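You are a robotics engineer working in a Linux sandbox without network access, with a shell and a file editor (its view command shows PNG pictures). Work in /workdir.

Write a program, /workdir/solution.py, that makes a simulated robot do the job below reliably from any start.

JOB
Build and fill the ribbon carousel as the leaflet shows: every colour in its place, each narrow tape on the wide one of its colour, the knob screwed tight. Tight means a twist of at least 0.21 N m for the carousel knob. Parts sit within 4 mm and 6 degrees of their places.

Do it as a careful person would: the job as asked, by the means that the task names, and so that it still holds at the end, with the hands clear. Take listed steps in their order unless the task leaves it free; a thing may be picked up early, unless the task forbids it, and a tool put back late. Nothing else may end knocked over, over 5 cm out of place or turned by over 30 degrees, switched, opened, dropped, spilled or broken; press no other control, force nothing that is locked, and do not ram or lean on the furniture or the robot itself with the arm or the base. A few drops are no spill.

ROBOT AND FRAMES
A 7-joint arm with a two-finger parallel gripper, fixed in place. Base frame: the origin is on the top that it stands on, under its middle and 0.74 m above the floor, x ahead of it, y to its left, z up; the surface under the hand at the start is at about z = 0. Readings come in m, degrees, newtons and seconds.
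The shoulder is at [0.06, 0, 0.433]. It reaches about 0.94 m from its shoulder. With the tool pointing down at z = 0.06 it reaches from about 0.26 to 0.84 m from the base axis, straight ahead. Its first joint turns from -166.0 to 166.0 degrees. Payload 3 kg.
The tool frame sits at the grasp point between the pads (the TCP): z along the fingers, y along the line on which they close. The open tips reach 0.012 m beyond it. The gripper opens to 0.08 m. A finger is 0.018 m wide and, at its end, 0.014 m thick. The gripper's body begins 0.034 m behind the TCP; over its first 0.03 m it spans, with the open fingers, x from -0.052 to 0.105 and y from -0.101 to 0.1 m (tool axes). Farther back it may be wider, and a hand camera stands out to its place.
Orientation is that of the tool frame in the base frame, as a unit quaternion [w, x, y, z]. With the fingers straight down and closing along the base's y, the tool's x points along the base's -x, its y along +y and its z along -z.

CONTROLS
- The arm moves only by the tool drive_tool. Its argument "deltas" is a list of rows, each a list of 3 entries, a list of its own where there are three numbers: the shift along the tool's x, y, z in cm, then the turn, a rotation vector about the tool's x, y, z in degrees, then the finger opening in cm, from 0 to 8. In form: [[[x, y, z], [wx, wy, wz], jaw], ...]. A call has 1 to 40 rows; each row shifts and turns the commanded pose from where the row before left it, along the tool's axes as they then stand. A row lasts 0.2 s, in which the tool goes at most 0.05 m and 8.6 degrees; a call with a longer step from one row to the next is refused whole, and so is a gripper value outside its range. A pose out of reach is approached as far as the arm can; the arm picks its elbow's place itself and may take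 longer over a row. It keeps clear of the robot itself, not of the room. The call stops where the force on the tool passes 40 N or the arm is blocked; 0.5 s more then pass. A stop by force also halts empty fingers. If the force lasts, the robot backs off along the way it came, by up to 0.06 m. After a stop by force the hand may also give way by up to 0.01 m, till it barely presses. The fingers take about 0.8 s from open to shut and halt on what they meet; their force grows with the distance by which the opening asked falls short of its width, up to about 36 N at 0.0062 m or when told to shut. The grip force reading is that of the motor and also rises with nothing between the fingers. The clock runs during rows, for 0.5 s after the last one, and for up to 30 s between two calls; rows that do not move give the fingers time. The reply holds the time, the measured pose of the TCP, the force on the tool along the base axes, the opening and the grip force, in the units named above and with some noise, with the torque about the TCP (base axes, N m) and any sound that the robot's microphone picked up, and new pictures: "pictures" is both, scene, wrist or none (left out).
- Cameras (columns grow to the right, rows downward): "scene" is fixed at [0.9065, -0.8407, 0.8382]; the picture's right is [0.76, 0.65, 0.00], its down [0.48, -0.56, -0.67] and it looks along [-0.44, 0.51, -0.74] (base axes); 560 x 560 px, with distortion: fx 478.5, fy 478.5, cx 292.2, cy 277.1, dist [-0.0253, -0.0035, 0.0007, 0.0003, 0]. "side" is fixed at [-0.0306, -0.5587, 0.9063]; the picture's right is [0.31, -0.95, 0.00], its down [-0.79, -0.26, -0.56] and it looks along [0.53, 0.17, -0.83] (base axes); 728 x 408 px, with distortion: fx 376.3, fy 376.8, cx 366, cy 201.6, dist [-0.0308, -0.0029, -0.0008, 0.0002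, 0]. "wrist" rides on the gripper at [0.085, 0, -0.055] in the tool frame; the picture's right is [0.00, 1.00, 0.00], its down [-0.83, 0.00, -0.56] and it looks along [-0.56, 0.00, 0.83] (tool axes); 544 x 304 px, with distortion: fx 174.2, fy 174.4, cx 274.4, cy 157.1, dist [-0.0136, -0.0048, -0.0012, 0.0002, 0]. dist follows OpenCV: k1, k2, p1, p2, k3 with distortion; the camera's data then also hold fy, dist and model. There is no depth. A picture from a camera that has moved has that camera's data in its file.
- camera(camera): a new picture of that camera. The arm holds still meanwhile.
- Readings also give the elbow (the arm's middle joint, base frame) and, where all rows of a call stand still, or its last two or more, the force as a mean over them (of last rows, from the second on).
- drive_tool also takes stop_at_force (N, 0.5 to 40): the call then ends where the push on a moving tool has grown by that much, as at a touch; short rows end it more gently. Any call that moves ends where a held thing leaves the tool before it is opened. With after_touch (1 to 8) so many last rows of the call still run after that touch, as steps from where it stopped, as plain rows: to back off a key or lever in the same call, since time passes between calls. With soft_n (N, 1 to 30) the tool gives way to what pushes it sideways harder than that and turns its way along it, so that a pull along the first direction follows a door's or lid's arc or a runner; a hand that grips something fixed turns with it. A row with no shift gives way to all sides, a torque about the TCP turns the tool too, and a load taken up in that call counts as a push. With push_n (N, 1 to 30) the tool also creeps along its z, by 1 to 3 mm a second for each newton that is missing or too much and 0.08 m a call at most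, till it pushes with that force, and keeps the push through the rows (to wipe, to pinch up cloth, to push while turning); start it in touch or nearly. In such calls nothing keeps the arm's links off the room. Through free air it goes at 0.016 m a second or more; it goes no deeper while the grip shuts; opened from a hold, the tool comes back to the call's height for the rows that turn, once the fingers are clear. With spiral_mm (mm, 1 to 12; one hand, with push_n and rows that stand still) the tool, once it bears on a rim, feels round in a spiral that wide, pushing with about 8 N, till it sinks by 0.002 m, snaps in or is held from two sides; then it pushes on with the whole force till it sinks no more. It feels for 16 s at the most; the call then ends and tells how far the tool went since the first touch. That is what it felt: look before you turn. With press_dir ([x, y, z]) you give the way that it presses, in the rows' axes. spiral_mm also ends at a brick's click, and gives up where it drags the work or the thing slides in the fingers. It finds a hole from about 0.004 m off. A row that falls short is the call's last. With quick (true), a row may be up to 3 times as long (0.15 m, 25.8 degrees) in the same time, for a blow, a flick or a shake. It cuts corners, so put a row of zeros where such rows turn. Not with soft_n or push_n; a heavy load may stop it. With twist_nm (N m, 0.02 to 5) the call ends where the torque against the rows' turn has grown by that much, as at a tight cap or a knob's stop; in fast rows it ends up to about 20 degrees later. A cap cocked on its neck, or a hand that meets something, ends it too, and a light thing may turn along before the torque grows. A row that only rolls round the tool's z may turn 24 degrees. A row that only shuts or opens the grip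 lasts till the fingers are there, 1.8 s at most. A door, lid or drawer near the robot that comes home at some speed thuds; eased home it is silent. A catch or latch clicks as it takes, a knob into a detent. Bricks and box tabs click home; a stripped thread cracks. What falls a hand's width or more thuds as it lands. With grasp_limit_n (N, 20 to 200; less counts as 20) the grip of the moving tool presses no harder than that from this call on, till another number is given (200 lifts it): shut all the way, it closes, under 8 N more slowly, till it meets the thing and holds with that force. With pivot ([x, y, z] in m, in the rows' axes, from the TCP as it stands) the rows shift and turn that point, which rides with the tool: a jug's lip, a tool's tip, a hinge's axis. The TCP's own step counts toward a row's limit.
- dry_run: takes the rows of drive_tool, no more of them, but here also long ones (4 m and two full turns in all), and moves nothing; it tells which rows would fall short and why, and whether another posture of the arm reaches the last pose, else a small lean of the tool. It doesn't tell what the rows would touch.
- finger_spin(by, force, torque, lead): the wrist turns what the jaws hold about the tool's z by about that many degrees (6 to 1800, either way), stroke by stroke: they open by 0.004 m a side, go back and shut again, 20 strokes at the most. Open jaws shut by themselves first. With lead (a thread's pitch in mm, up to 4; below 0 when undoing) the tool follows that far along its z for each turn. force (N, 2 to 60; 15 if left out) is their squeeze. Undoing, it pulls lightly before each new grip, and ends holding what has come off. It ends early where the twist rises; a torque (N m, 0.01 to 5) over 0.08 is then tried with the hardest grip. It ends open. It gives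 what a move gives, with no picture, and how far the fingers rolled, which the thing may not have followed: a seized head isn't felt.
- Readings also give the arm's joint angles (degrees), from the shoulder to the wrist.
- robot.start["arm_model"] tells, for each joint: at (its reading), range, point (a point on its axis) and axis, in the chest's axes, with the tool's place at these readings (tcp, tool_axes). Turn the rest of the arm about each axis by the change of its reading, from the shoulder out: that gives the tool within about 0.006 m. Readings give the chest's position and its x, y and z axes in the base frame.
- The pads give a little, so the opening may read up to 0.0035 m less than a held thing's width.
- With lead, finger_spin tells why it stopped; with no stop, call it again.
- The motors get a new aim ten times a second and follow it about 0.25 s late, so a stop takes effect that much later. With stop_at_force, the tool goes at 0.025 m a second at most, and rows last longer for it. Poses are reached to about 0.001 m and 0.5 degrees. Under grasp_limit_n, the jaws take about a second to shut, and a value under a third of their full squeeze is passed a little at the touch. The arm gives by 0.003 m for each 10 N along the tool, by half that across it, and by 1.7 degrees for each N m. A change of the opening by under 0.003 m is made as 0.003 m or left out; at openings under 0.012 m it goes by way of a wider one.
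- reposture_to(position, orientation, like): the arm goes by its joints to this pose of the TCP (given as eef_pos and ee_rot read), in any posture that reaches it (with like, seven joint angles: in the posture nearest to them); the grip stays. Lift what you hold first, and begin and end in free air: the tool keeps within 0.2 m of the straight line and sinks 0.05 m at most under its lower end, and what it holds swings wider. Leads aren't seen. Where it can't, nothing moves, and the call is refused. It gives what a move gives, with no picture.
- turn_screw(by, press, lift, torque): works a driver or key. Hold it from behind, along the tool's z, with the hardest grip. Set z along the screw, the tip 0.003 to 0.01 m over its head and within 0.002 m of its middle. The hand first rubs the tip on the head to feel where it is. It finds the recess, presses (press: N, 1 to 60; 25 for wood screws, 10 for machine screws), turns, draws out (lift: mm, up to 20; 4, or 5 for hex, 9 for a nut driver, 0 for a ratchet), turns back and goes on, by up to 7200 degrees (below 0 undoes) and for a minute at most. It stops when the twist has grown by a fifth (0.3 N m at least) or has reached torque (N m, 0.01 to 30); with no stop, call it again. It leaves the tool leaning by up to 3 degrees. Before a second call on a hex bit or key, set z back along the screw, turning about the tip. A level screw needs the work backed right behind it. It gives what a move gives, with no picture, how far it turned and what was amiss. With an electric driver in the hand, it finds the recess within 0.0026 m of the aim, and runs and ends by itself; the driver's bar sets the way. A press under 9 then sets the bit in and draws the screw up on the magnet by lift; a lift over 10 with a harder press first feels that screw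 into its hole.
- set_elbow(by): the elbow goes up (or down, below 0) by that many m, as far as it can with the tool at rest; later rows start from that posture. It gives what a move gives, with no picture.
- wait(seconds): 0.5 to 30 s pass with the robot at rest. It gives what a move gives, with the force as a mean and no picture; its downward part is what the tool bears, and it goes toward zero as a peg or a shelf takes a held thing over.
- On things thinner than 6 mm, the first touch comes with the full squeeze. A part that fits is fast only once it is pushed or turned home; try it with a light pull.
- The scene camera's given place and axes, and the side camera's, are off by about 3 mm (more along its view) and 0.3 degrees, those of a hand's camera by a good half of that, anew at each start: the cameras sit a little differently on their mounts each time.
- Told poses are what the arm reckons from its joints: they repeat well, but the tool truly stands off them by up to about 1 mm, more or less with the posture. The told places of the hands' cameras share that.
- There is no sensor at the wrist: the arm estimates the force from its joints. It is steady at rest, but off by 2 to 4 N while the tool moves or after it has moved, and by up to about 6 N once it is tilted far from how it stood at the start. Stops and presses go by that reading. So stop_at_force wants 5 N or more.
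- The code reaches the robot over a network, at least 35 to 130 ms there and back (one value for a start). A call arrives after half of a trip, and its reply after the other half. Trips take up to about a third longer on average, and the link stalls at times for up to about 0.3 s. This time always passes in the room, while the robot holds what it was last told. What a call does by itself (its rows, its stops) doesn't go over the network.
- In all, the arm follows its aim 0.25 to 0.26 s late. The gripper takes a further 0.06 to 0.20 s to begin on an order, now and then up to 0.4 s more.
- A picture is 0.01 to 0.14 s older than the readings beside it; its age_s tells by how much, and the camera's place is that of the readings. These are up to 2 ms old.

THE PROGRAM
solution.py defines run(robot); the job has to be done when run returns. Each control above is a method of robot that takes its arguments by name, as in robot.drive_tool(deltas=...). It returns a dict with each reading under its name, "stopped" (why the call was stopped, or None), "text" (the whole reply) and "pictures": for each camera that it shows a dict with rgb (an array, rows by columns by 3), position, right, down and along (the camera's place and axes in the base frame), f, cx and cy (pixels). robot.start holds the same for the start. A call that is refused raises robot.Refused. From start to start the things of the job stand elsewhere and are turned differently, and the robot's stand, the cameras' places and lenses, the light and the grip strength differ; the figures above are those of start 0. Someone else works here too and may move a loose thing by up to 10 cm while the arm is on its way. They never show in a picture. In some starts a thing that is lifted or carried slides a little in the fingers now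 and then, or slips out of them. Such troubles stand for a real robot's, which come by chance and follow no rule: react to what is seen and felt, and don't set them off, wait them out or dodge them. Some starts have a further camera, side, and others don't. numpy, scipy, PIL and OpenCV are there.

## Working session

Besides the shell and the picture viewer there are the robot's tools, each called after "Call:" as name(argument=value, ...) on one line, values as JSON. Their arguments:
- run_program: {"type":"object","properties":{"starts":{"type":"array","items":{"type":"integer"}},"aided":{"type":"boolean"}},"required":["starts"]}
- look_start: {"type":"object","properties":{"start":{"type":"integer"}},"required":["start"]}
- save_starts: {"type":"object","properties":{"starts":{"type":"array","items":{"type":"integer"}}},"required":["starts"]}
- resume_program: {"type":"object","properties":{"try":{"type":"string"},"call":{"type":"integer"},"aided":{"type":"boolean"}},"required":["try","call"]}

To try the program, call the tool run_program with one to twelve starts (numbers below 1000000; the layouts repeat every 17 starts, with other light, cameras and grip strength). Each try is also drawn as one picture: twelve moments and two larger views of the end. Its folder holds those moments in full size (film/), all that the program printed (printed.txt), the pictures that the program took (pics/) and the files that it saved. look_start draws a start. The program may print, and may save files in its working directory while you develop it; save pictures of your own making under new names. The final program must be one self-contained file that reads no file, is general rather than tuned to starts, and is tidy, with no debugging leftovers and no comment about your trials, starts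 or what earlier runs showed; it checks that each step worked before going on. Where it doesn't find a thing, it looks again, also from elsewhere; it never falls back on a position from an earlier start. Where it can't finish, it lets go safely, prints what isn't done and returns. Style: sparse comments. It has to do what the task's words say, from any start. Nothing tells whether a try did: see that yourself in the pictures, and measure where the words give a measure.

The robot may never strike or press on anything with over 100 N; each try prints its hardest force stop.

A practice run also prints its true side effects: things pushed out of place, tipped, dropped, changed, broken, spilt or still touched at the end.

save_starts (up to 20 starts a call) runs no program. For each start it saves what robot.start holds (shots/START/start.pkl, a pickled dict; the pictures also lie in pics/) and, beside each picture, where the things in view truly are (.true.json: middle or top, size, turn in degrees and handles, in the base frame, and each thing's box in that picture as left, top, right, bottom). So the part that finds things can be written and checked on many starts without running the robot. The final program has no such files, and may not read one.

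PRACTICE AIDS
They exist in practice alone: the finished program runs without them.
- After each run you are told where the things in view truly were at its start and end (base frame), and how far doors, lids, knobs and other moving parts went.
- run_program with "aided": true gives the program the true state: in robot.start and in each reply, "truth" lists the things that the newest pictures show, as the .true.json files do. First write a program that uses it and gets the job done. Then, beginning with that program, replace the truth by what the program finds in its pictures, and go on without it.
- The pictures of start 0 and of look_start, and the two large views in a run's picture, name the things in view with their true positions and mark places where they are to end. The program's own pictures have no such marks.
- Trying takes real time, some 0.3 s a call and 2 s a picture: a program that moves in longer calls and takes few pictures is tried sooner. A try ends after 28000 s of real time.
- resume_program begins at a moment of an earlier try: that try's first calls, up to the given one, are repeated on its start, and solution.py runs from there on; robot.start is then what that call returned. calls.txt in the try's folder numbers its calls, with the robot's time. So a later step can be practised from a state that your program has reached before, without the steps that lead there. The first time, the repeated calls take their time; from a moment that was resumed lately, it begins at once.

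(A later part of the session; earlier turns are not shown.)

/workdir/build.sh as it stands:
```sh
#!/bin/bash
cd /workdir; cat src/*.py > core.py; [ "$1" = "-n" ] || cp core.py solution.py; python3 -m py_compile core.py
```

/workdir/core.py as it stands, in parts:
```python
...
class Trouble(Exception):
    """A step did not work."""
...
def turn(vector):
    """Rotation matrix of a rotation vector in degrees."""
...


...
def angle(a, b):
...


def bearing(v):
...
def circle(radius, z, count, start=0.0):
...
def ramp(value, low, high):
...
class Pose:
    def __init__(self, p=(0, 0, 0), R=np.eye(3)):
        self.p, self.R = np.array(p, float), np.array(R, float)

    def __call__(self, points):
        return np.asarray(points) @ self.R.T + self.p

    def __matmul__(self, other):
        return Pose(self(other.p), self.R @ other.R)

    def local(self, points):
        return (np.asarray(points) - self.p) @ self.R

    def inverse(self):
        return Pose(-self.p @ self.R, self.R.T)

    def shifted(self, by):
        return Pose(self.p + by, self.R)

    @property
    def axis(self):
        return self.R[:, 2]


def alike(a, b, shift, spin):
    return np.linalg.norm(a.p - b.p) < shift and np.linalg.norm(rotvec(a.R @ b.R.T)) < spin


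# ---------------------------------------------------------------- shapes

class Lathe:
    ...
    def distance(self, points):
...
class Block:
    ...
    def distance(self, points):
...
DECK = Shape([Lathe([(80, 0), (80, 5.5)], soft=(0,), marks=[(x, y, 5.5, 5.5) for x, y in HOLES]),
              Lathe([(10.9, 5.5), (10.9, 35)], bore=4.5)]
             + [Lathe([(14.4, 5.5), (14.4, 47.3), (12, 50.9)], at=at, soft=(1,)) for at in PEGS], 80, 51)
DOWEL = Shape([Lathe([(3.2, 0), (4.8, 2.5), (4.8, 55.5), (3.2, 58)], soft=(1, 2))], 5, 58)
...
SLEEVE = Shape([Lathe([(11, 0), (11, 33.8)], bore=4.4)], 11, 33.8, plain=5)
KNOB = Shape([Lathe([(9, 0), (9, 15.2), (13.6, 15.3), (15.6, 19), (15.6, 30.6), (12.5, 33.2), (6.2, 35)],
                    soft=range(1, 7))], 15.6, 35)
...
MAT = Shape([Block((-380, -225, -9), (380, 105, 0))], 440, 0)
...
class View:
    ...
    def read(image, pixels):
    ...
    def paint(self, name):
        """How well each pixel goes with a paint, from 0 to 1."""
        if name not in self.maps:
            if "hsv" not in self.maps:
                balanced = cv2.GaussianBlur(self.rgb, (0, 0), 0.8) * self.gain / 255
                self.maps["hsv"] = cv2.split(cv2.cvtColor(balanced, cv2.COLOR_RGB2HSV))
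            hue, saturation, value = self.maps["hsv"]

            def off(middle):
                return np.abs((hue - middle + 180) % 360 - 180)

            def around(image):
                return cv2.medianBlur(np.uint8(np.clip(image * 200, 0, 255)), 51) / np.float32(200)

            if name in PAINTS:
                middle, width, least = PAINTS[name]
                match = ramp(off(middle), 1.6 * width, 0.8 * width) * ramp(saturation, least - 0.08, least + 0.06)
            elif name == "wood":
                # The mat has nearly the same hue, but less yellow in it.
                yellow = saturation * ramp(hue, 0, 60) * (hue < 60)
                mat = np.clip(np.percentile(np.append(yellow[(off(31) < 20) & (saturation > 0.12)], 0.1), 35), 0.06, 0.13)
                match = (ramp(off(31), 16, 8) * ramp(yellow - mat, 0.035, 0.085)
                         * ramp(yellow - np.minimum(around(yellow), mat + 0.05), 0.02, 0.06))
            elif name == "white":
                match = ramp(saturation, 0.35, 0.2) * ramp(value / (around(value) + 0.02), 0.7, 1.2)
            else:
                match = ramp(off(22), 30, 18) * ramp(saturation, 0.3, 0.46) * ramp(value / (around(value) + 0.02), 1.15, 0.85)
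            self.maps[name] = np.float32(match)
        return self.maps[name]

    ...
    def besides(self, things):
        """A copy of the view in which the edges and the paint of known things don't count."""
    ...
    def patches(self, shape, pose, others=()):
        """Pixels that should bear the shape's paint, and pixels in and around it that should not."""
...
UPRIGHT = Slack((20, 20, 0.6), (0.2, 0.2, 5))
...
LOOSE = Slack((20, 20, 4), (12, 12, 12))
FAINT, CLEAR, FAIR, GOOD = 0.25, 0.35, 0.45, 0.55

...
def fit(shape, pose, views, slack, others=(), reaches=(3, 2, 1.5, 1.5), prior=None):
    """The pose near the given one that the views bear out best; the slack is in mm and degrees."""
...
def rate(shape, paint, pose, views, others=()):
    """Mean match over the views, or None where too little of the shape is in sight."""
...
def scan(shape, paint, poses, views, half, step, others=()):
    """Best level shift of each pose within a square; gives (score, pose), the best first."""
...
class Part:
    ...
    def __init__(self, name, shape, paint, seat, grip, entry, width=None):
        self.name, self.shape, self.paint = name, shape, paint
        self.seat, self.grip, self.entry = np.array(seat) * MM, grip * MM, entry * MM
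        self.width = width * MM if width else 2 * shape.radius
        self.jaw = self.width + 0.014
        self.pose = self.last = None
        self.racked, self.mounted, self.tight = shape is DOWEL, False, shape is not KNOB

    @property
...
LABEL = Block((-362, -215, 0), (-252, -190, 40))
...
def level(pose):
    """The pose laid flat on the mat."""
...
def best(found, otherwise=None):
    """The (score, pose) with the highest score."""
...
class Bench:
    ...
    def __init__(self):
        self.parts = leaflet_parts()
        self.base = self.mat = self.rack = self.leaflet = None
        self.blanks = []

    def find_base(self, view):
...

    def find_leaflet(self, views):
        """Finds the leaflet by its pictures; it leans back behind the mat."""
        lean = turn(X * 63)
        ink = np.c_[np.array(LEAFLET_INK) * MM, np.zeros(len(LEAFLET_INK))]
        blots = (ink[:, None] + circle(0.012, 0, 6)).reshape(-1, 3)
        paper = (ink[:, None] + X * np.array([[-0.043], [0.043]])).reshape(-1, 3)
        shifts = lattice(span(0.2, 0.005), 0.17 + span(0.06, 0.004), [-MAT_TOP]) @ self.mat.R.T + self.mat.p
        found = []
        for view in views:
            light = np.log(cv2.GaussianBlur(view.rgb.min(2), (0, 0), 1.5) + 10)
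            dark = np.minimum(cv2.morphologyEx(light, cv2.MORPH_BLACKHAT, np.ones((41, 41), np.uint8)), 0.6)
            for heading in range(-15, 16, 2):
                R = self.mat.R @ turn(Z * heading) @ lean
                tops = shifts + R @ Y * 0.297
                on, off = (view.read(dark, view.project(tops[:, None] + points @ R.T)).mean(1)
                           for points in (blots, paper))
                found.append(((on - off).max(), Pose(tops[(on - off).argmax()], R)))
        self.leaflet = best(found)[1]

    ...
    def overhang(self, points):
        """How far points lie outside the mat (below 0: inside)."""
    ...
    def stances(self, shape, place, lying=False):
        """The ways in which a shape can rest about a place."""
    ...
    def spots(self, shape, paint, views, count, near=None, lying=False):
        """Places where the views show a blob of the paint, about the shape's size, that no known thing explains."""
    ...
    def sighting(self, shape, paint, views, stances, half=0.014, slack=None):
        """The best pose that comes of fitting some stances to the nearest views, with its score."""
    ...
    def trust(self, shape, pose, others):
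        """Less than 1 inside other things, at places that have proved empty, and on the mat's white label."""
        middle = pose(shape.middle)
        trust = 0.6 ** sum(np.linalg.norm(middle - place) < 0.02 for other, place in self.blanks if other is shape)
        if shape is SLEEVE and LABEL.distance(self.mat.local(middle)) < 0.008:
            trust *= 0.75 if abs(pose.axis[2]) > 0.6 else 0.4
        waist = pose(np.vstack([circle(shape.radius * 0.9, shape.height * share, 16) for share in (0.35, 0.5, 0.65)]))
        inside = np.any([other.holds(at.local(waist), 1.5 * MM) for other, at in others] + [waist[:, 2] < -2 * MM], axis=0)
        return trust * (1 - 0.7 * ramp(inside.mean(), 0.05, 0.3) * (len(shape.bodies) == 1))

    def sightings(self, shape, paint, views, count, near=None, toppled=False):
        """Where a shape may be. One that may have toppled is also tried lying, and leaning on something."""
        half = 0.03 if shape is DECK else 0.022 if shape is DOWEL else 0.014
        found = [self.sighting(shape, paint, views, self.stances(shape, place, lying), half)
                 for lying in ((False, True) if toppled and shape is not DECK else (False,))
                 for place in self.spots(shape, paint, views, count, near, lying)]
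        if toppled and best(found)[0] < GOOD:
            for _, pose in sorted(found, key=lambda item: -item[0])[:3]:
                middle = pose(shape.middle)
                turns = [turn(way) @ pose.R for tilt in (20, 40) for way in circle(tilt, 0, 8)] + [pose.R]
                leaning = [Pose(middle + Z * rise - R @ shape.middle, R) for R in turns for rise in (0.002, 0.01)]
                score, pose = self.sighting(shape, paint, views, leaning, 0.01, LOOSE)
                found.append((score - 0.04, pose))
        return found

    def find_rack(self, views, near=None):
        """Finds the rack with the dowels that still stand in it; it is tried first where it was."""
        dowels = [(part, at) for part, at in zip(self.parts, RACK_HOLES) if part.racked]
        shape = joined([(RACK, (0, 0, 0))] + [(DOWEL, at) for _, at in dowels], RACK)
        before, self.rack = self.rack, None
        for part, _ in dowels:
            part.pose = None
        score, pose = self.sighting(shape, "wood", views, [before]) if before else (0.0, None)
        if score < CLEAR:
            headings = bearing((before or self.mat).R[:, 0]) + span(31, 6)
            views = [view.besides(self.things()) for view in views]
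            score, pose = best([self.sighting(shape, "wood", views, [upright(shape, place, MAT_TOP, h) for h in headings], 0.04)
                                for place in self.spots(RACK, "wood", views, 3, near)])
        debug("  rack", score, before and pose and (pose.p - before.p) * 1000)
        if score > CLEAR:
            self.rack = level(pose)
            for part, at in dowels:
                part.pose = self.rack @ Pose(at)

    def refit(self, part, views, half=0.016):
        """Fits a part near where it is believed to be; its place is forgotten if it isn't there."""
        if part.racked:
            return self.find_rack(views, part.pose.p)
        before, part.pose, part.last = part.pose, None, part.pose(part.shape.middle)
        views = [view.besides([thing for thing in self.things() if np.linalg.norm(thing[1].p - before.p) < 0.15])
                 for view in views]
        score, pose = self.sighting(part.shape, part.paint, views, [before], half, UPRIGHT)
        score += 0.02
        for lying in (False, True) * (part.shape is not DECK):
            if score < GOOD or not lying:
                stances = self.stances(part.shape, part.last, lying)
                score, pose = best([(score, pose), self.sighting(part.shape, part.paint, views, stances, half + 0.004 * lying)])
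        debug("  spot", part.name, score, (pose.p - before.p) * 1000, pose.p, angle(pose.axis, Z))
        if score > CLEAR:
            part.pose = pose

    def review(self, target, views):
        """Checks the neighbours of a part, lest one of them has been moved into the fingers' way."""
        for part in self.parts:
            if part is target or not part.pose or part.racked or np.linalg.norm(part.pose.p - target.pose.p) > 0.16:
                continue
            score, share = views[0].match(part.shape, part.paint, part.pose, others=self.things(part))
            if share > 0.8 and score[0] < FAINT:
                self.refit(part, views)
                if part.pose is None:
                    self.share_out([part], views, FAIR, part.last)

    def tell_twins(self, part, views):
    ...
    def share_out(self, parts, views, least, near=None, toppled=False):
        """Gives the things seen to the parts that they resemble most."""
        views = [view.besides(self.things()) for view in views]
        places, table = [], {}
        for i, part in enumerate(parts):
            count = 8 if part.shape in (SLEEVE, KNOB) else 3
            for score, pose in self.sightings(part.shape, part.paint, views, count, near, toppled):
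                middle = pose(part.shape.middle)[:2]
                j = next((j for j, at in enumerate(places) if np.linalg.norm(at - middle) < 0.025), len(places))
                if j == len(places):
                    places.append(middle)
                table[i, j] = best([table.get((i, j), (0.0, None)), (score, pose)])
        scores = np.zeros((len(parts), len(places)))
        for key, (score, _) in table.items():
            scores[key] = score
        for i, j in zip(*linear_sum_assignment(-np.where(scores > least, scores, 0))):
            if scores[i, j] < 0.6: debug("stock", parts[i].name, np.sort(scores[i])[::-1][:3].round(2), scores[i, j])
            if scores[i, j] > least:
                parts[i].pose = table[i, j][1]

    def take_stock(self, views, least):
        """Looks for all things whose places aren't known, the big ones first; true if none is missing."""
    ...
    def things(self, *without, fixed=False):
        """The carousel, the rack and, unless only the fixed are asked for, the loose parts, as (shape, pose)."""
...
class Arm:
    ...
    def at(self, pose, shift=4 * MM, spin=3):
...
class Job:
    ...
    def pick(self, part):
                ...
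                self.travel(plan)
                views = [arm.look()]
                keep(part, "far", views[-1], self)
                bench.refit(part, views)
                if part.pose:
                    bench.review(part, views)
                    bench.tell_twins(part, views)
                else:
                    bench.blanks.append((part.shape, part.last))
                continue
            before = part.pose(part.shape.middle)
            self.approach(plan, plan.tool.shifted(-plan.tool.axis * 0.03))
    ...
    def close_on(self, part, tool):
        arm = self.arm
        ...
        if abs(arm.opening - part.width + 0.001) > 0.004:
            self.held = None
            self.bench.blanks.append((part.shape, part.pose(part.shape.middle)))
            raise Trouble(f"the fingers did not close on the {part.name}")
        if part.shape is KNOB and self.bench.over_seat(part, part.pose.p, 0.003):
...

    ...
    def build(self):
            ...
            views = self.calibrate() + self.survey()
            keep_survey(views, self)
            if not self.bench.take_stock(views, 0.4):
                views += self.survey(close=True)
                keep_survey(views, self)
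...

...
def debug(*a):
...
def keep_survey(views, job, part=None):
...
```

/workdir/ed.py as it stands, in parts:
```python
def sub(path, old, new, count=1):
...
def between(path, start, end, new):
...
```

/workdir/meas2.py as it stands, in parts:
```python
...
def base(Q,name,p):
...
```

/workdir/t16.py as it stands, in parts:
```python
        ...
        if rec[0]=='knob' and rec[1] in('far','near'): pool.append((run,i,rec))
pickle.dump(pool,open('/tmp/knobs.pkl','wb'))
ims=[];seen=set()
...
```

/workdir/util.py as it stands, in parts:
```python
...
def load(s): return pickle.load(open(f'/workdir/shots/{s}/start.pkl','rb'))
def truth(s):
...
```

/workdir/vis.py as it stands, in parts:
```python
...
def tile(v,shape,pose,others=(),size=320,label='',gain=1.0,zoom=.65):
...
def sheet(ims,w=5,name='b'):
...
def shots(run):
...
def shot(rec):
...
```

View /workdir/view/b.png

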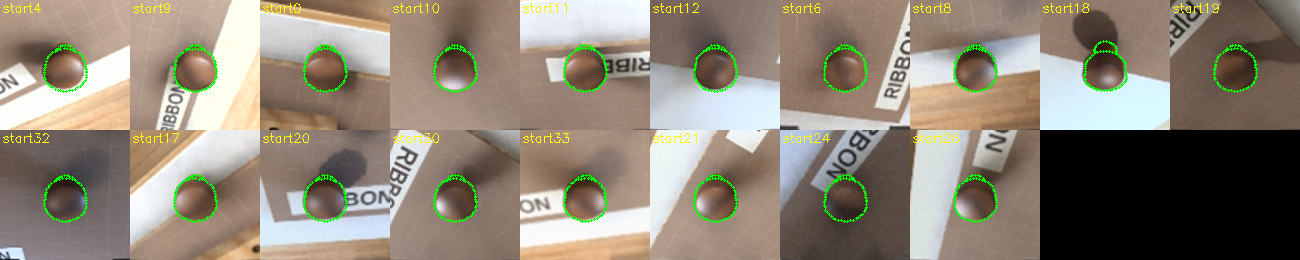

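```bash
cd /workdir && cat > t17.py <<'EOF'
from vis import *
import core,sys
core.debug=lambda *a: None
r=shots('025_start22'); vs,b,h,p=shot(r[70]); good=shot(r[73])[3].pose
before=p.pose; p.pose=None; last=before(p.shape.middle)
print('overhang',b.overhang(last),b.overhang(good(p.shape.middle)), b.mat.local(last))
for st in b.stances(p.shape,last):
    s,po=b.sighting(p.shape,p.paint,vs,[st],0.016); print(st.p.round(4),st.axis.round(2),round(s,2),po.p.round(4),po.axis.round(2), scan(p.shape,p.paint,[st],vs,.016,.002)[0][0])
print(good.p,good.axis,rate(p.shape,p.paint,good,vs))
r=shots('025_start21'); ims=[]
for i,rec in enumerate(r):
    if rec[0]=='wide blue tape' and len(rec[2])<=3:
        vs,b,h,p=shot(rec)
        pose=p.pose or pose
        for v in vs:
            if len(ims)<12 and i>60: ims.append(tile(v,p.shape,pose,size=215,label=f'{i} {rec[1]}',zoom=1.0))
sheet(ims,6)
EOF
python3 t17.py; grep -n "== wide blue" -A24 runs/025_start21/log.txt | cut -c1-150 | sed -n 8,40p; grep -n "wide blue" runs/025_start21/log.txt | tail -12 | cut -c1-150
```

```text
overhang -0.01923113174643326 -0.022765236118303223 [0.36076887 0.05817261 0.00661869]
[ 0.8515 -0.2665  0.009 ] [0. 0. 1.] 0.28 [ 0.852  -0.2672  0.009 ] [0. 0. 1.] 0.28557074446407493
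[ 0.84551946 -0.26676404  0.00661495] [0.32999176 0.00507018 0.9439702 ] 0.5363407517133922
226-  force 23.2
227-  closed 0.043 0.044 [-0.12, 0.0, 15.94]
228-DROP wide blue tape 0.101 0 [0.3725, -0.6268, 0.1601]
229-  force 18.2
230-TROUBLE the wide blue tape left the fingers [0.3607, -0.5982, 0.1632] 0.0
231:== wide blue tape call 254 t 435.4
232-route 1 [[0.361, -0.598, 0.145]] [-63.0, 44.0, 0.0, 98.0, 0.0, 38.0, -10.0]
233-route 1 [[0.361, -0.598, 0.145]] [-63.0, 44.0, 0.0, 98.0, 0.0, 38.0, 100.0]
234-route 1 [[0.361, -0.598, 0.145]] [-63.0, 44.0, 0.0, 98.0, 0.0, 38.0, -150.0]
235-stock wide blue tape [0.56] 0.564
236- grasp wide blue tape 0.327 [0.0, 0.0, -1.0] -120.0
237-route 1 [[0.361, -0.624, 0.1]] [-64.0, 53.0, 0.0, 89.0, 0.0, 38.0, -124.0]
238-  spot wide blue tape 0.591 [3.84, 5.99, 0.34] [0.3649, -0.6184, 0.0095] 0.051
239-  twins 0.63 0.453
240- grasp wide blue tape 1.837 [0.0, 0.0, -1.0] -140.0
241-route 1 [[0.365, -0.618, 0.101]] [-64.0, 52.0, 0.0, 90.0, 0.0, 38.0, -104.0]
242-  spot wide blue tape 0.578 [2.22, -1.81, 0.25] [0.3671, -0.6202, 0.0098] 0.076
243-  twins 0.619 0.373
244- grasp wide blue tape 0.296 [0.0, 0.0, -1.0] -140.0
245-  spot wide blue tape 0.429 [-8.22, -6.47, 21.4] [0.3589, -0.6266, 0.0312] 92.939
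246-  spot wide blue tape 0.456 [10.08, 7.91, -22.18] [0.3689, -0.6187, 0.009] 0.021
247- grasp wide blue tape 0.297 [0.0, 0.0, -1.0] -140.0
248-  spot wide blue tape 0.391 [-12.75, -6.67, 22.65] [0.3562, -0.6254, 0.0316] 92.114
249-  spot wide blue tape 0.528 [12.0, 6.5, -22.58] [0.3682, -0.6189, 0.009] 0.014
250- grasp wide blue tape 0.297 [0.0, 0.0, -1.0] -140.0
251-  spot wide blue tape 0.452 [-11.58, -7.19, 23.74] [0.3566, -0.6261, 0.0328] 93.874
252-  spot wide blue tape 0.459 [11.98, 7.34, -23.75] [0.3686, -0.6188, 0.009] 0.015
253- grasp wide blue tape 0.297 [0.0, 0.0, -1.0] -140.0
254-  spot wide blue tape 0.417 [-11.45, -6.69, 23.52] [0.3571, -0.6255, 0.0326] 92.0
255-  spot wide blue tape 0.464 [11.33, 6.82, -23.45] [0.3685, -0.6186, 0.0091] 0.008
--
270:== wide blue tape call 299 t 489.3
271- grasp wide blue tape 0.303 [0.0, 0.0, -1.0] -140.0
375:  spot wide blue tape 0.581 [2.57, 1.86, 0.31] [0.3671, -0.6198, 0.0097] 0.037
377: grasp wide blue tape 0.3 [0.0, 0.0, -1.0] -140.0
378:  spot wide blue tape 0.414 [-8.47, -6.61, 21.12] [0.3587, -0.6264, 0.0308] 92.031
379:  spot wide blue tape 0.544 [9.5, 7.15, -21.71] [0.3681, -0.6192, 0.0091] 0.027
380: grasp wide blue tape 0.299 [0.0, 0.0, -1.0] -140.0
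381:  spot wide blue tape 0.461 [-11.79, -7.03, 23.66] [0.3564, -0.6263, 0.0328] 93.653
382:  spot wide blue tape 0.431 [13.25, 7.38, -23.78] [0.3696, -0.6189, 0.009] 0.014
383: grasp wide blue tape 0.299 [0.0, 0.0, -1.0] -140.0
384:  spot wide blue tape 0.392 [-10.89, -8.63, 21.12] [0.3587, -0.6275, 0.0301] 90.171
385:  spot wide blue tape 0.446 [9.87, 9.26, -21.15] [0.3686, -0.6183, 0.009] 0.005
386: grasp wide blue tape 0.297 [0.0, 0.0, -1.0] -140.0
387:  spot wide blue tape 0.388 [0.98, -1.89, -0.57] [0.3696, -0.6201, 0.0084] 0.035
```

View /workdir/view/b.png

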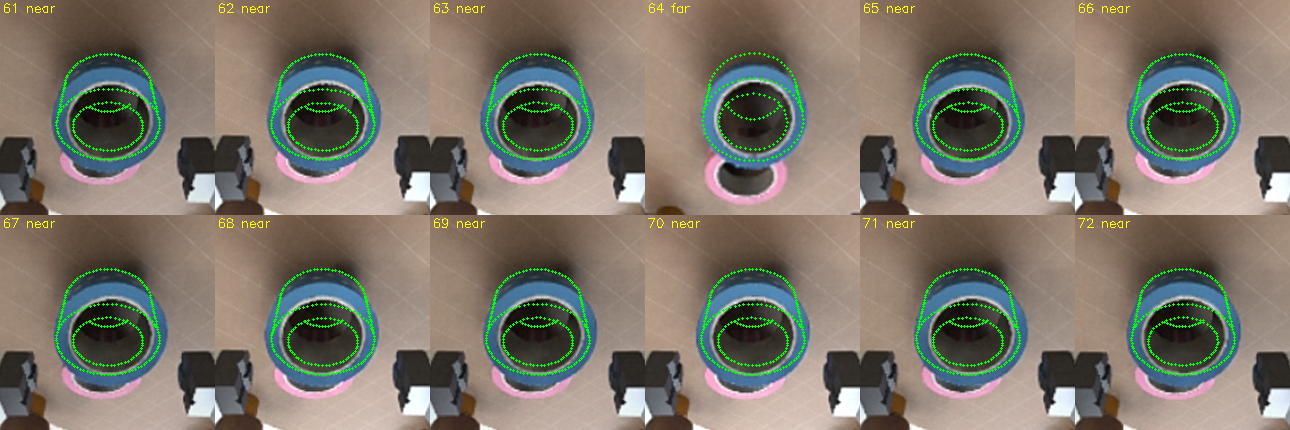

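```bash
cd /workdir && cat > t18.py <<'EOF'
from vis import *
import core,sys,glob,pickle,time
core.debug=lambda *a: None
seen=set(); pool=[]
for d in sorted(glob.glob('runs/0*/shots.pkl'),reverse=True):
    run=d.split('/')[1]; st=run.split('_')[1]
    if run<'014' or st in seen: continue
    try: rec=pickle.load(open(d,'rb'))
    except Exception as e: continue
    if rec[1]!='survey' or rec[0]!='all': continue
    seen.add(st); pool.append((run,rec))
    vs,b,h,p=shot(rec); t=time.time()
    oth=b.things()
    s0=rate(MAT,None,b.mat,vs,oth)
    ms=[Pose(b.mat.p,turn(Z*a)@b.mat.R) for a in (-2,-1,0,1,2)]
    m=fit(MAT,b.mat,vs,UPRIGHT,oth,reaches=(12,8,5,3,2,2))
    print(run.ljust(12),f'{s0:.2f} {rate(MAT,None,m,vs,oth):.2f}',(b.mat.local(m.p)*1000).round(1),round(bearing(m.R[:,0])-bearing(b.mat.R[:,0]),2),'base in mat',(m.local(b.base.p)*1000).round(1),round(bearing(b.base.R[:,0])-bearing(m.R[:,0]),2),round(time.time()-t,1))
pickle.dump(pool,open('/tmp/surveys.pkl','wb'))
EOF
python3 t18.py; cat t5.py
```

```text
025_start26  0.38 0.65 [ 1.9  4.6 -1.2] -0.05 base in mat [-0.3 -5.   1.2] -0.06 0.2
025_start24  0.35 0.62 [ 6.9 -1.4 -0.8] 0.96 base in mat [ 0.1 -4.8  0.8] 0.09 0.2
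025_start22  0.16 0.64 [-27.9   6.5  -1.4] -0.26 base in mat [-3.7 -4.6  1.4] 0.01 0.2
025_start21  0.42 0.66 [ 4.4  2.6 -0.8] 0.53 base in mat [-0.1 -5.   0.8] 0.02 0.2
024_start33  0.46 0.65 [ 5.5  1.7 -1.6] 0.38 base in mat [ 0.2 -4.8  1.6] -0.01 0.2
024_start32  0.45 0.68 [-2.7  2.4 -0.3] 0.01 base in mat [-0.5 -4.8  0.3] -0.06 0.2
024_start30  0.49 0.65 [ 2.6  1.8 -1.4] -0.3 base in mat [ 0.  -4.8  1.4] -0.04 0.2
024_start20  0.49 0.66 [-0.8  3.  -0.9] 0.19 base in mat [-0.4 -4.8  0.9] -0.02 0.2
024_start18  0.61 0.68 [-7.  -0.  -0.9] 0.09 base in mat [ 0.2 -4.5  0.9] 0.06 0.2
024_start17  0.37 0.68 [-3.5  4.1 -1.3] 0.07 base in mat [-0.2 -5.1  1.3] 0.02 0.2
023_start19  0.59 0.71 [-2.7  1.6 -0.9] 0.09 base in mat [-0.3 -5.1  0.9] -0.02 0.2
022_start3   0.43 0.66 [-3.8  3.6 -1.4] 0.65 base in mat [-0.3 -4.9  1.4] 0.02 0.2
022_start16  0.46 0.64 [-1.4  2.7 -1.7] -0.06 base in mat [-0.3 -4.8  1.7] -0.03 0.2
022_start13  0.51 0.64 [-2.3  1.1 -1.3] -0.75 base in mat [-0.1 -4.6  1.3] 0.02 0.2
022_start1   0.38 0.66 [ 4.2  3.4 -1.5] 0.18 base in mat [-0.4 -4.8  1.5] -0.03 0.2
021_start8   0.26 0.65 [25.   4.  -1.2] 0.07 base in mat [-0.2 -4.9  1.2] 0.02 0.2
021_start6   0.33 0.66 [-6.6  4.2 -1.1] 0.35 base in mat [ 1.3 -5.3  1.1] 0.02 0.2
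021_start12  0.60 0.67 [-2.7  1.2 -1.3] 0.05 base in mat [-0.2 -4.9  1.3] -0.1 0.2
021_start11  0.28 0.64 [ 6.8  4.1 -1.1] 0.55 base in mat [ 0.2 -4.9  1.1] 0.06 0.2
021_start10  0.47 0.71 [-13.4  -0.7  -1.6] 0.5 base in mat [-0.  -5.5  1.6] -0.05 0.2
019_start9   0.48 0.63 [-2.7  1.7 -1.5] -0.02 base in mat [ 0.3 -4.9  1.5] 0.01 0.2
019_start4   0.50 0.61 [ 1.4  1.7 -0.8] 0.3 base in mat [ 1.1 -5.1  0.8] 0.05 0.2
019_start0   0.36 0.67 [-2.8  3.8 -0.9] -0.38 base in mat [-0.5 -5.   0.9] -0.03 0.2
014_start7   0.58 0.65 [-1.6  1.4 -1.2] -0.13 base in mat [-0.1 -4.8  1.2] 0.03 0.2
014_start5   0.45 0.62 [ 2.1  3.  -1.4] 0.29 base in mat [-0.5 -5.4  1.4] -0.04 0.2
014_start2   0.46 0.74 [-2.5  3.5 -1.2] 0.05 base in mat [-0.1 -4.8  1.3] -0.04 0.2
014_start14  0.45 0.67 [-4.5  2.6 -1.7] -0.05 base in mat [-0.1 -5.   1.7] -0.14 0.2
from vis import *
import core,sys,time,glob
core.debug=lambda *a: print('   ',*[np.round(x,2) if isinstance(x,(float,np.ndarray)) else x for x in a])
ims=[]
for run in sys.argv[1:]:
    vs,b,h,p=shot(shots(run)[0]); t=time.time(); print(run)
    b.take_stock(vs,0.4); print('  t',round(time.time()-t,1),'missing',[p.name for p in b.parts if not p.pose])
    for p in b.parts[-2:]:
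        if p.pose:
            v=min([v for v in vs if v.frames(v.project(p.pose.p),5)],key=lambda v:np.linalg.norm(v.camera.p-p.pose.p))
            ims.append(tile(v,p.shape,p.pose,size=160,label=run[4:],zoom=1.2))
sheet(ims,8)
```

```bash
cd /workdir && cat ed.py && python3 - <<'EOF'
from ed import *
sub('b_see.py','''                match = ramp(off(22), 30, 18) * ramp(saturation, 0.3, 0.46) * ramp(value / (around(value) + 0.02), 1.15, 0.85)
''','''                # Brown is redder and darker than what lies around it.
                red = 0.3 + saturation * np.cos(np.radians(np.minimum(off(0) * 1.5, 180))) * 0.8
                match = (ramp(off(20), 26, 14) * ramp(saturation, 0.14, 0.24) * ramp(red - around(red), 0.025, 0.09)
                         * ramp(value / (around(value) + 0.02), 1.2, 0.95))
''')
EOF
./build.sh -n; cat > t19.py <<'EOF'
from vis import *
import core,sys,glob,pickle
core.debug=lambda *a: None
pool=pickle.load(open('/tmp/knobs.pkl','rb')); ims=[];seen=set()
for run,i,rec in pool:
    st=run.split('_')[1]+rec[1]
    if st in seen: continue
    seen.add(st)
    vs,b,h,p=shot(rec); v=vs[0]; pose=p.pose
    on,off,_=v.patches(p.shape,pose); pm=v.paint(p.paint)
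    print(st,f'{v.read(pm,on[None]).mean():.2f}/{v.read(pm,off[None]).mean():.2f}',end='; ')
    if rec[1]=='far' and run.split('_')[1] in ('start24','start32','start20','start12','start19','start8'): ims.append(np.dstack([np.uint8(pm*255)]*3)[::2,::2].copy()); ims.append(np.uint8(v.rgb)[::2,::2])
sheet(ims,4)
EOF
python3 t19.py
```

```text
def sub(path, old, new, count=1):
    path='/workdir/src/'+path if '/' not in path else path
    s=open(path).read()
    assert s.count(old)>=1, (path, old)
    open(path,'w').write(s.replace(old,new,count))
def between(path, start, end, new):
    path='/workdir/src/'+path if '/' not in path else path
    s=open(path).read(); i=s.index(start); j=s.index(end,i) if end else len(s)
    open(path,'w').write(s[:i]+new+s[j:])
start4far 0.73/0.07; start4near 0.63/0.04; start9far 0.85/0.04; start9near 0.66/0.05; start0far 0.82/0.02; start0near 0.51/0.03; start10far 0.62/0.04; start10near 0.63/0.03; start11far 0.83/0.14; start11near 0.55/0.15; start12far 0.83/0.04; start12near 0.73/0.03; start6far 0.72/0.03; start6near 0.56/0.10; start8far 0.47/0.04; start8near 0.45/0.03; start18far 0.77/0.05; start18near 0.73/0.04; start19far 0.87/0.04; start19near 0.58/0.04; start32far 0.62/0.03; start32near 0.63/0.03; start17far 0.76/0.02; start17near 0.62/0.03; start20far 0.67/0.04; start20near 0.71/0.03; start30far 0.71/0.04; start30near 0.68/0.05; start33far 0.73/0.05; start33near 0.63/0.04; start21far 0.72/0.05; start21near 0.64/0.03; start24far 0.52/0.01; start26far 0.69/0.13; start26near 0.67/0.10; 
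```

View /workdir/view/b.png

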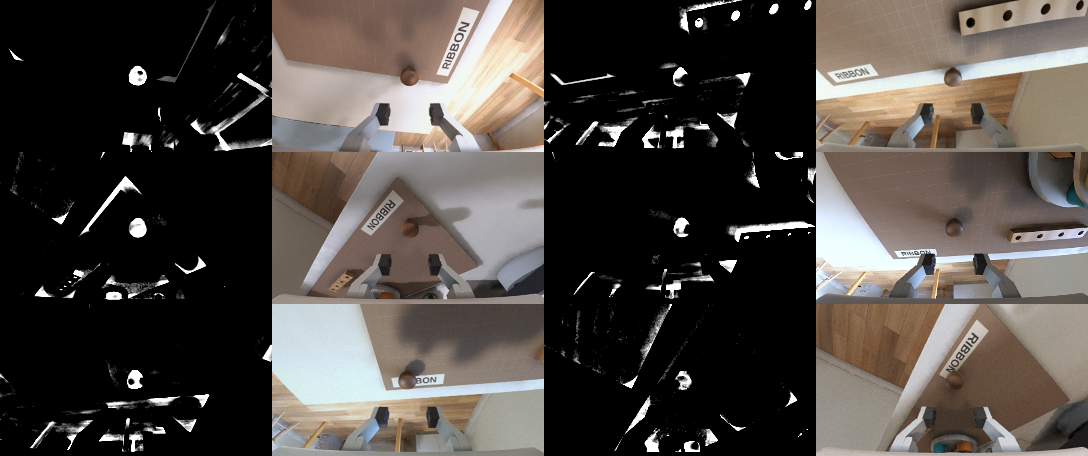

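```bash
cd /workdir && cp core.py /tmp/core_old.py && python3 - <<'EOF'
from ed import *
sub('c_world.py','''    def find_leaflet(self, views):''','''    def find_mat(self, views):
        self.mat = level(fit(MAT, self.mat, views, UPRIGHT, self.things(), reaches=(12, 8, 5, 3, 2, 2)))

    def find_leaflet(self, views):''')
sub('f_job.py','''            keep_survey(views, self)
            if not self.bench.take_stock''','''            keep_survey(views, self)
            self.bench.find_mat(views)
            if not self.bench.take_stock''')
sub('c_world.py','''        """Less than 1 inside other things, at places that have proved empty, and on the mat's white label."""
        middle = pose(shape.middle)
        trust = 0.6 ** sum(np.linalg.norm(middle - place) < 0.02 for other, place in self.blanks if other is shape)
        if shape is SLEEVE and LABEL.distance(self.mat.local(middle)) < 0.008:
            trust *= 0.75 if abs(pose.axis[2]) > 0.6 else 0.4
''','''        """Less than 1 inside other things, and on the mat's white label."""
        trust = 1.0
        if shape is SLEEVE and LABEL.distance(self.mat.local(pose(shape.middle))) < 0.008:
            trust = 0.75 if abs(pose.axis[2]) > 0.6 else 0.4
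''')
between('c_world.py','    def sightings(','    def find_rack(','''    def leaning(self, shape, paint, views, pose):
        """The best sighting about a pose for a thing that leans on another, or on the mat's edge."""
        middle = pose(shape.middle)
        gaps = [other.distance(at.local(middle)) for other, at in self.things()] + [abs(self.overhang(middle))]
        if min(gaps) > shape.size + 0.004:
            return 0.0, pose
        turns = [turn(way) @ pose.R for tilt in (20, 40) for way in circle(tilt, 0, 8)] + [pose.R]
        stances = [Pose(middle + Z * rise - R @ shape.middle, R) for R in turns for rise in (0.002, 0.01)]
        score, pose = self.sighting(shape, paint, views, stances, 0.01, LOOSE)
        return score - 0.08, pose

    def sightings(self, part, views, near=None, toppled=False):
        """Where a part may be; less likely where it was sought in vain. If it may have toppled, it may lie or lean."""
        shape, paint = part.shape, part.paint
        half = 0.03 if shape is DECK else 0.022 if shape is DOWEL else 0.014
        found = [self.sighting(shape, paint, views, self.stances(shape, place, lying), half)
                 for lying in ((False, True) if toppled and shape is not DECK else (False,))
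                 for place in self.spots(shape, paint, views, 8 if shape in (SLEEVE, KNOB) else 3, near, lying)]
        if toppled and best(found)[0] < SURE:
            found += [self.leaning(shape, paint, views, pose) for _, pose in sorted(found, key=lambda item: -item[0])[:3]]
        return [(score * 0.6 ** sum(np.linalg.norm(pose(shape.middle) - place) < 0.02 for place in part.blanks), pose)
                for score, pose in found]

''')
between('c_world.py','''        before, part.pose, part.last = part.pose, None''','    def review(','''        shape, paint = part.shape, part.paint
        before, part.pose, part.last = part.pose, None, part.pose(shape.middle)
        views = [view.besides([thing for thing in self.things() if np.linalg.norm(thing[1].p - before.p) < 0.15])
                 for view in views]
        score, pose = self.sighting(shape, paint, views, [before], half, UPRIGHT)
        found = [(score + 0.02, pose), self.sighting(shape, paint, views, self.stances(shape, part.last), half)]
        if best(found)[0] < GOOD and shape is not DECK:
            found.append(self.sighting(shape, paint, views, self.stances(shape, part.last, lying=True), half + 0.004))
        if FAINT < best(found)[0] < SURE:
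            found.append(self.leaning(shape, paint, views, before))
        score, pose = best(found)
        debug("  spot", part.name, score, (pose.p - before.p) * 1000, pose.p, angle(pose.axis, Z))
        if score > (FAINT if np.linalg.norm(pose(shape.middle) - part.last) < 0.004 else CLEAR):
            part.pose = pose
        return score, pose

''')
sub('c_world.py','''            count = 8 if part.shape in (SLEEVE, KNOB) else 3
            for score, pose in self.sightings(part.shape, part.paint, views, count, near, toppled):''','''            for score, pose in self.sightings(part, views, near, toppled):''')
sub('c_world.py','''        self.base = self.mat = self.rack = self.leaflet = None
        self.blanks = []
''','''        self.base = self.mat = self.rack = self.leaflet = None
''')
sub('c_world.py','''        self.pose = self.last = None
''','''        self.pose = self.last = None
        self.blanks = []
''')
sub('c_world.py','''    @property
    def reversible(self):
        return self.shape not in (DECK, KNOB)
''','''    @property
    def reversible(self):
        return self.shape not in (DECK, KNOB)

    def miss(self):
        """Notes that the part is not where it was believed to be."""
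        self.last = self.pose(self.shape.middle) if self.pose else self.last
        self.pose = None
        self.blanks.append(self.last)
''')
sub('b_see.py','FAINT, CLEAR, FAIR, GOOD = 0.25, 0.35, 0.45, 0.55','FAINT, CLEAR, FAIR, GOOD, SURE = 0.25, 0.35, 0.45, 0.55, 0.65')
sub('f_job.py','''        if part.pose is None:
            raise Trouble(f"the {part.name} is not to be seen")''','''        if part.pose is None:
            part.blanks = []
            raise Trouble(f"the {part.name} is not to be seen")''')
sub('f_job.py','''                else:
                    bench.blanks.append((part.shape, part.last))
                continue''','''                else:
                    part.miss()
                    self.planner.shunned.append(plan.ready)
                continue''')
sub('f_job.py','''            self.held = None
            self.bench.blanks.append((part.shape, part.pose(part.shape.middle)))
''','''            self.held, part.racked = None, False
            part.miss()
''')
sub('f_job.py','''            bench.blanks.append((part.shape, part.last))
            part.pose = None
''','''            part.miss()
''')
EOF
./build.sh -n; grep -n blanks core.py
cat > t20.py <<'EOF'
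# replays refit on all far/near shots; reports those where the outcome differs from the next recorded belief
from vis import *
import core,sys,glob,pickle,time
from multiprocessing import Pool
core.debug=lambda *a: None
def one(run):
    out=[]; r=shots(run); vs,b0,_,_=shot(r[0])
    mat=None
    if r[0][0]=='all': b0.find_mat(vs); mat=b0.mat
    n=0
    for i,rec in enumerate(r[:-1]):
        if rec[1] not in('far','near') : continue
        vs,b,h,p=shot(rec)
        if p.racked or not p.pose: continue
        b.mat=mat or b.mat; before=p.pose; n+=1
        s,po=b.refit(p,vs,0.016 if rec[1]=='far' else .006)
        nx=shot(r[i+1])[1]; q=next(x for x in nx.parts if x.name==p.name).pose or before
        d=np.linalg.norm(po(p.shape.middle)-q(p.shape.middle))*1000; a=angle(po.axis,q.axis); a=min(a,180-a)
        if d>3 or a>6 or s<.45: out.append((f'{run} {i} {p.name} {rec[1]} {s:.2f} d {d:.1f} a {a:.0f} tilt {angle(po.axis,Z):.0f}',tile(vs[0],p.shape,po,size=130,zoom=.9,label=f'{run[1:3]}.{run[9:]} {i} {s:.2f}') if d>3 or a>6 else None))
    return out
if __name__=='__main__':
    runs=sorted(d.split('/')[1] for p in sys.argv[1:] for d in glob.glob(f'runs/{p}*/shots.pkl'))
    with Pool(4) as P: res=sum(P.map(one,runs,1),[])
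    for t,_ in res: print(t)
    sheet([i for _,i in res if i is not None][:50],10)
EOF
nproc; time python3 t20.py 021 024 025
```

```text
564:        self.blanks = []
575:        self.blanks.append(self.last)
786:        return [(score * 0.6 ** sum(np.linalg.norm(pose(shape.middle) - place) < 0.02 for place in part.blanks), pose)
1480:            part.blanks = []
2
021_start8 49 wide pink tape far 0.61 d 3.1 a 10 tilt 0
021_start8 50 wide pink tape near 0.65 d 3.2 a 10 tilt 0
024_start17 62 narrow blue tape near 0.47 d 7.7 a 2 tilt 19
024_start17 71 sleeve near 0.57 d 306.8 a 22 tilt 91
024_start18 70 sleeve near 0.08 d 88.5 a 89 tilt 91
024_start18 76 knob near 0.78 d 214.6 a 0 tilt 0
024_start32 33 deck far 0.42 d 0.0 a 0 tilt 0
025_start21 54 wide blue tape far 0.72 d 7.8 a 21 tilt 21
025_start21 55 wide blue tape far 0.78 d 7.1 a 23 tilt 23
025_start21 56 wide blue tape near 0.71 d 10.1 a 21 tilt 21
025_start21 57 wide blue tape near 0.61 d 8.7 a 39 tilt 39
025_start21 58 wide blue tape near 0.71 d 9.9 a 21 tilt 21
025_start21 59 wide blue tape near 0.60 d 4.1 a 35 tilt 35
025_start21 60 wide blue tape near 0.71 d 9.8 a 21 tilt 21
025_start21 61 wide blue tape near 0.71 d 10.2 a 21 tilt 21
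025_start21 62 wide blue tape near 0.58 d 9.1 a 38 tilt 38
025_start21 63 wide blue tape near 0.61 d 8.2 a 38 tilt 38
025_start21 64 wide blue tape far 0.78 d 6.3 a 24 tilt 24
025_start21 65 wide blue tape near 0.70 d 10.6 a 21 tilt 21
025_start21 66 wide blue tape near 0.71 d 9.5 a 21 tilt 21
025_start21 67 wide blue tape near 0.55 d 10.4 a 39 tilt 39
025_start21 68 wide blue tape near 0.71 d 9.7 a 21 tilt 21
025_start21 69 wide blue tape near 0.61 d 8.8 a 39 tilt 39
025_start21 70 wide blue tape near 0.61 d 9.3 a 39 tilt 39
025_start21 71 wide blue tape near 0.54 d 4.6 a 39 tilt 39
025_start21 72 wide blue tape near 0.71 d 9.8 a 21 tilt 21
025_start21 73 wide blue tape near 0.56 d 8.6 a 39 tilt 39
025_start21 74 wide blue tape far 0.78 d 6.8 a 24 tilt 24
025_start21 75 wide blue tape near 0.71 d 10.5 a 21 tilt 21
025_start21 76 wide blue tape near 0.59 d 9.3 a 39 tilt 39
025_start21 77 wide blue tape near 0.59 d 5.4 a 39 tilt 39
025_start21 78 wide blue tape near 0.58 d 9.1 a 39 tilt 39
025_start21 79 wide blue tape near 0.71 d 10.3 a 21 tilt 21
025_start21 80 wide blue tape near 0.59 d 9.8 a 39 tilt 39
025_start21 81 wide blue tape near 0.61 d 8.3 a 38 tilt 38
025_start21 82 wide blue tape near 0.57 d 9.0 a 39 tilt 39
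025_start21 83 wide blue tape near 0.70 d 7.1 a 21 tilt 21
025_start21 84 wide blue tape far 0.78 d 6.6 a 23 tilt 23
025_start21 85 wide blue tape near 0.71 d 10.5 a 21 tilt 21
025_start21 86 wide blue tape near 0.58 d 4.9 a 38 tilt 38
025_start21 87 wide blue tape near 0.60 d 9.3 a 39 tilt 39
025_start21 88 wide blue tape near 0.58 d 9.2 a 39 tilt 39
025_start21 89 wide blue tape near 0.59 d 9.3 a 38 tilt 38
025_start21 90 wide blue tape near 0.71 d 9.5 a 21 tilt 21
025_start21 91 wide blue tape near 0.58 d 8.6 a 38 tilt 38
025_start21 92 wide blue tape near 0.69 d 8.9 a 23 tilt 23
025_start21 93 wide blue tape near 0.64 d 7.4 a 24 tilt 24
025_start21 94 wide blue tape far 0.77 d 6.6 a 23 tilt 23
025_start21 95 wide blue tape near 0.71 d 9.5 a 21 tilt 21
025_start21 96 wide blue tape near 0.55 d 5.3 a 39 tilt 39
025_start21 97 wide blue tape near 0.71 d 10.1 a 21 tilt 21
025_start21 98 wide blue tape near 0.71 d 10.1 a 21 tilt 21
025_start22 70 narrow green tape far 0.56 d 3.4 a 18 tilt 18
025_start24 31 purple spool far 0.76 d 7.0 a 20 tilt 20
025_start24 32 purple spool near 0.74 d 7.7 a 20 tilt 20
025_start24 33 purple spool far 0.68 d 6.5 a 19 tilt 19
025_start24 34 purple spool near 0.64 d 8.6 a 20 tilt 20
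025_start24 68 wide pink tape far 0.15 d 19.1 a 88 tilt 92
025_start24 69 wide pink tape far 0.08 d 27.4 a 90 tilt 90
025_start26 46 wide green tape far 0.71 d 5.9 a 27 tilt 27
025_start26 47 wide green tape near 0.75 d 7.5 a 21 tilt 21
real	0m42.759s
user	1m11.248s
sys	0m2.069s
```

View /workdir/view/b.png

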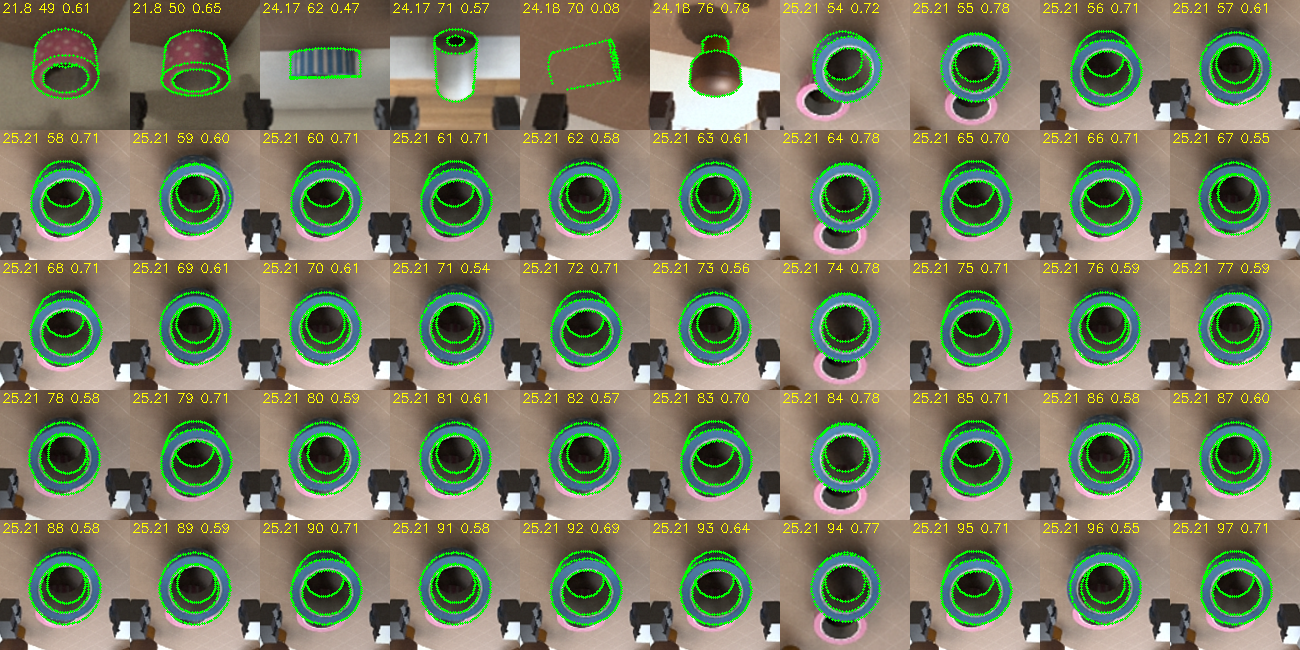

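```bash
cd /workdir && cat > t21.py <<'EOF'
# stock-taking on all recorded first surveys (old vs new knob paint etc.)
from vis import *
import core,sys,glob,pickle,time
from multiprocessing import Pool
def one(item):
    run,rec=item; msgs=[]
    core.debug=lambda *a: msgs.append(f'{a[1]} {a[2].tolist()} {a[3]:.2f}') if a[0]=='stock' else None
    vs,b,h,p=shot(rec); b.find_mat(vs); b.take_stock(vs,0.4)
    r=shots(run); bad=[]
    for p in b.parts[4:]:
        near=[x for x in r if x[0]==p.name and x[1]=='near']
        if not p.pose: bad.append(p.name+' MISSING')
        elif near:
            q=shot(near[0])[3].pose; d=np.linalg.norm(q(p.shape.middle)-p.pose(p.shape.middle))*1000
            if d>6: bad.append(f'{p.name} off {d:.0f}')
    return f'{run} {bad} {msgs}'
if __name__=='__main__':
    with Pool(2) as P:
        for t in P.imap(one,pickle.load(open('/tmp/surveys.pkl','rb'))): print(t)
EOF
time python3 t21.py
```

```text
025_start26 [] []
025_start24 ['wide pink tape off 88'] ['deck [0.59, 0.15, 0.1] 0.59']
025_start22 [] ['narrow green tape [0.5, 0.49, 0.0] 0.49']
025_start21 [] ['orange spool [0.59, 0.36, 0.1] 0.59', 'sleeve [0.59, 0.19, 0.17] 0.59']
024_start33 [] ['narrow blue tape [0.52, 0.51, 0.0] 0.52', 'narrow pink tape [0.58, 0.48, 0.36] 0.58']
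024_start32 [] ['deck [0.52, 0.12, 0.08] 0.52']
024_start30 [] ['sleeve [0.43, 0.29, 0.28] 0.43']
024_start20 [] ['deck [0.57, 0.15, 0.11] 0.57']
024_start18 [] ['narrow green tape [0.57, 0.52, 0.17] 0.52']
024_start17 [] ['narrow green tape [0.6, 0.58, 0.0] 0.60', 'narrow blue tape [0.57, 0.54, 0.0] 0.54', 'sleeve [0.55, 0.4, 0.31] 0.55']
023_start19 [] ['narrow blue tape [0.63, 0.58, 0.0] 0.58', 'sleeve [0.42, 0.19, 0.18] 0.42']
022_start3 ['narrow blue tape MISSING'] ['narrow blue tape [0.61, 0.36, 0.19] 0.36']
022_start16 [] ['narrow blue tape [0.54, 0.41, 0.0] 0.41', 'narrow pink tape [0.55, 0.46, 0.35] 0.55']
022_start13 ['sleeve MISSING'] ['sleeve [0.26, 0.24, 0.23] 0.08']
022_start1 [] ['narrow green tape [0.56, 0.51, 0.19] 0.51']
021_start8 [] ['wide pink tape [0.58, 0.5, 0.37] 0.50', 'narrow green tape [0.61, 0.55, 0.0] 0.55', 'narrow pink tape [0.59, 0.41, 0.33] 0.59']
021_start6 [] ['narrow green tape [0.6, 0.45, 0.2] 0.45']
021_start12 [] ['narrow blue tape [0.62, 0.52, 0.28] 0.52']
021_start11 [] ['narrow blue tape [0.64, 0.47, 0.17] 0.47']
021_start10 [] []
019_start9 [] ['narrow pink tape [0.47, 0.45, 0.33] 0.47']
019_start4 [] ['orange spool [0.52, 0.43, 0.11] 0.52', 'narrow green tape [0.58, 0.51, 0.0] 0.58', 'sleeve [0.55, 0.17, 0.16] 0.55']
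019_start0 [] ['narrow blue tape [0.57, 0.54, 0.0] 0.54', 'sleeve [0.56, 0.38, 0.31] 0.56']
014_start7 [] ['deck [0.59, 0.09, 0.07] 0.59', 'narrow green tape [0.56, 0.53, 0.0] 0.56', 'narrow blue tape [0.55, 0.48, 0.2] 0.48', 'sleeve [0.51, 0.36, 0.33] 0.51']
014_start5 [] ['narrow green tape [0.51, 0.47, 0.0] 0.47', 'narrow blue tape [0.63, 0.57, 0.25] 0.57']
014_start2 ['sleeve off 674'] ['deck [0.6, 0.14, 0.11] 0.60', 'narrow pink tape [0.53, 0.52, 0.37] 0.53', 'sleeve [0.43, 0.19, 0.18] 0.43']
014_start14 [] ['purple spool [0.58, 0.0, 0.0] 0.58']
real	3m33.693s
user	6m51.484s
sys	0m1.793s
```

```bash
cd /workdir && cat > /tmp/q.py <<'EOF'
import sys; sys.path.insert(0,'/workdir')
from vis import *
import core
core.debug=lambda *a: None
r=shots('021_start8'); vs,b0,_,_=shot(r[0]); b0.find_mat(vs)
print([t for t in util.truth(8) if 'pink' in t['name']] if isinstance(util.truth(8),list) else util.truth(8))
for i in (49,50):
    vs,b,h,p=shot(r[i]); b.mat=b0.mat; before=p.pose; p.pose=None; last=before(p.shape.middle)
    print('overhang',b.overhang(last),last)
    for st in b.stances(p.shape,last):
        s,po=b.sighting(p.shape,p.paint,vs,[st],0.016); print(st.p.round(4),st.axis.round(2),round(s,2),po(p.shape.middle).round(4),po.axis.round(2))
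    s,po=b.leaning(p.shape,p.paint,vs,before); print('lean',round(s,2),po(p.shape.middle).round(4),po.axis.round(2))
EOF
python3 /tmp/q.py 2>&1 | cut -c1-700
```

```text
[]
overhang -0.0003092437218964461 [0.23473782 0.78959409 0.0188745 ]
[0.2347 0.7896 0.    ] [0. 0. 1.] 0.5 [0.2346 0.7948 0.0132] [-0. -0.  1.]
[0.2347 0.7896 0.009 ] [0. 0. 1.] 0.61 [0.2357 0.7871 0.021 ] [ 0. -0.  1.]
[0.2347 0.7857 0.0068] [0.   0.31 0.95] 0.52 [0.2354 0.7867 0.0196] [-0.01  0.26  0.97]
lean 0.53 [0.2356 0.7875 0.0205] [ 0. -0.  1.]
overhang -4.0448832596740036e-05 [0.23507639 0.78986285 0.01953678]
[0.2351 0.7899 0.    ] [0. 0. 1.] 0.39 [0.2303 0.7997 0.0118] [-0.  0.  1.]
[0.2351 0.7899 0.009 ] [0. 0. 1.] 0.65 [0.2355 0.7871 0.021 ] [-0. -0.  1.]
[0.2351 0.786  0.0068] [0.   0.31 0.95] 0.42 [0.2351 0.7855 0.0192] [0.   0.25 0.97]
lean 0.54 [0.2354 0.788  0.0206] [-0.   -0.08  1.  ]
```

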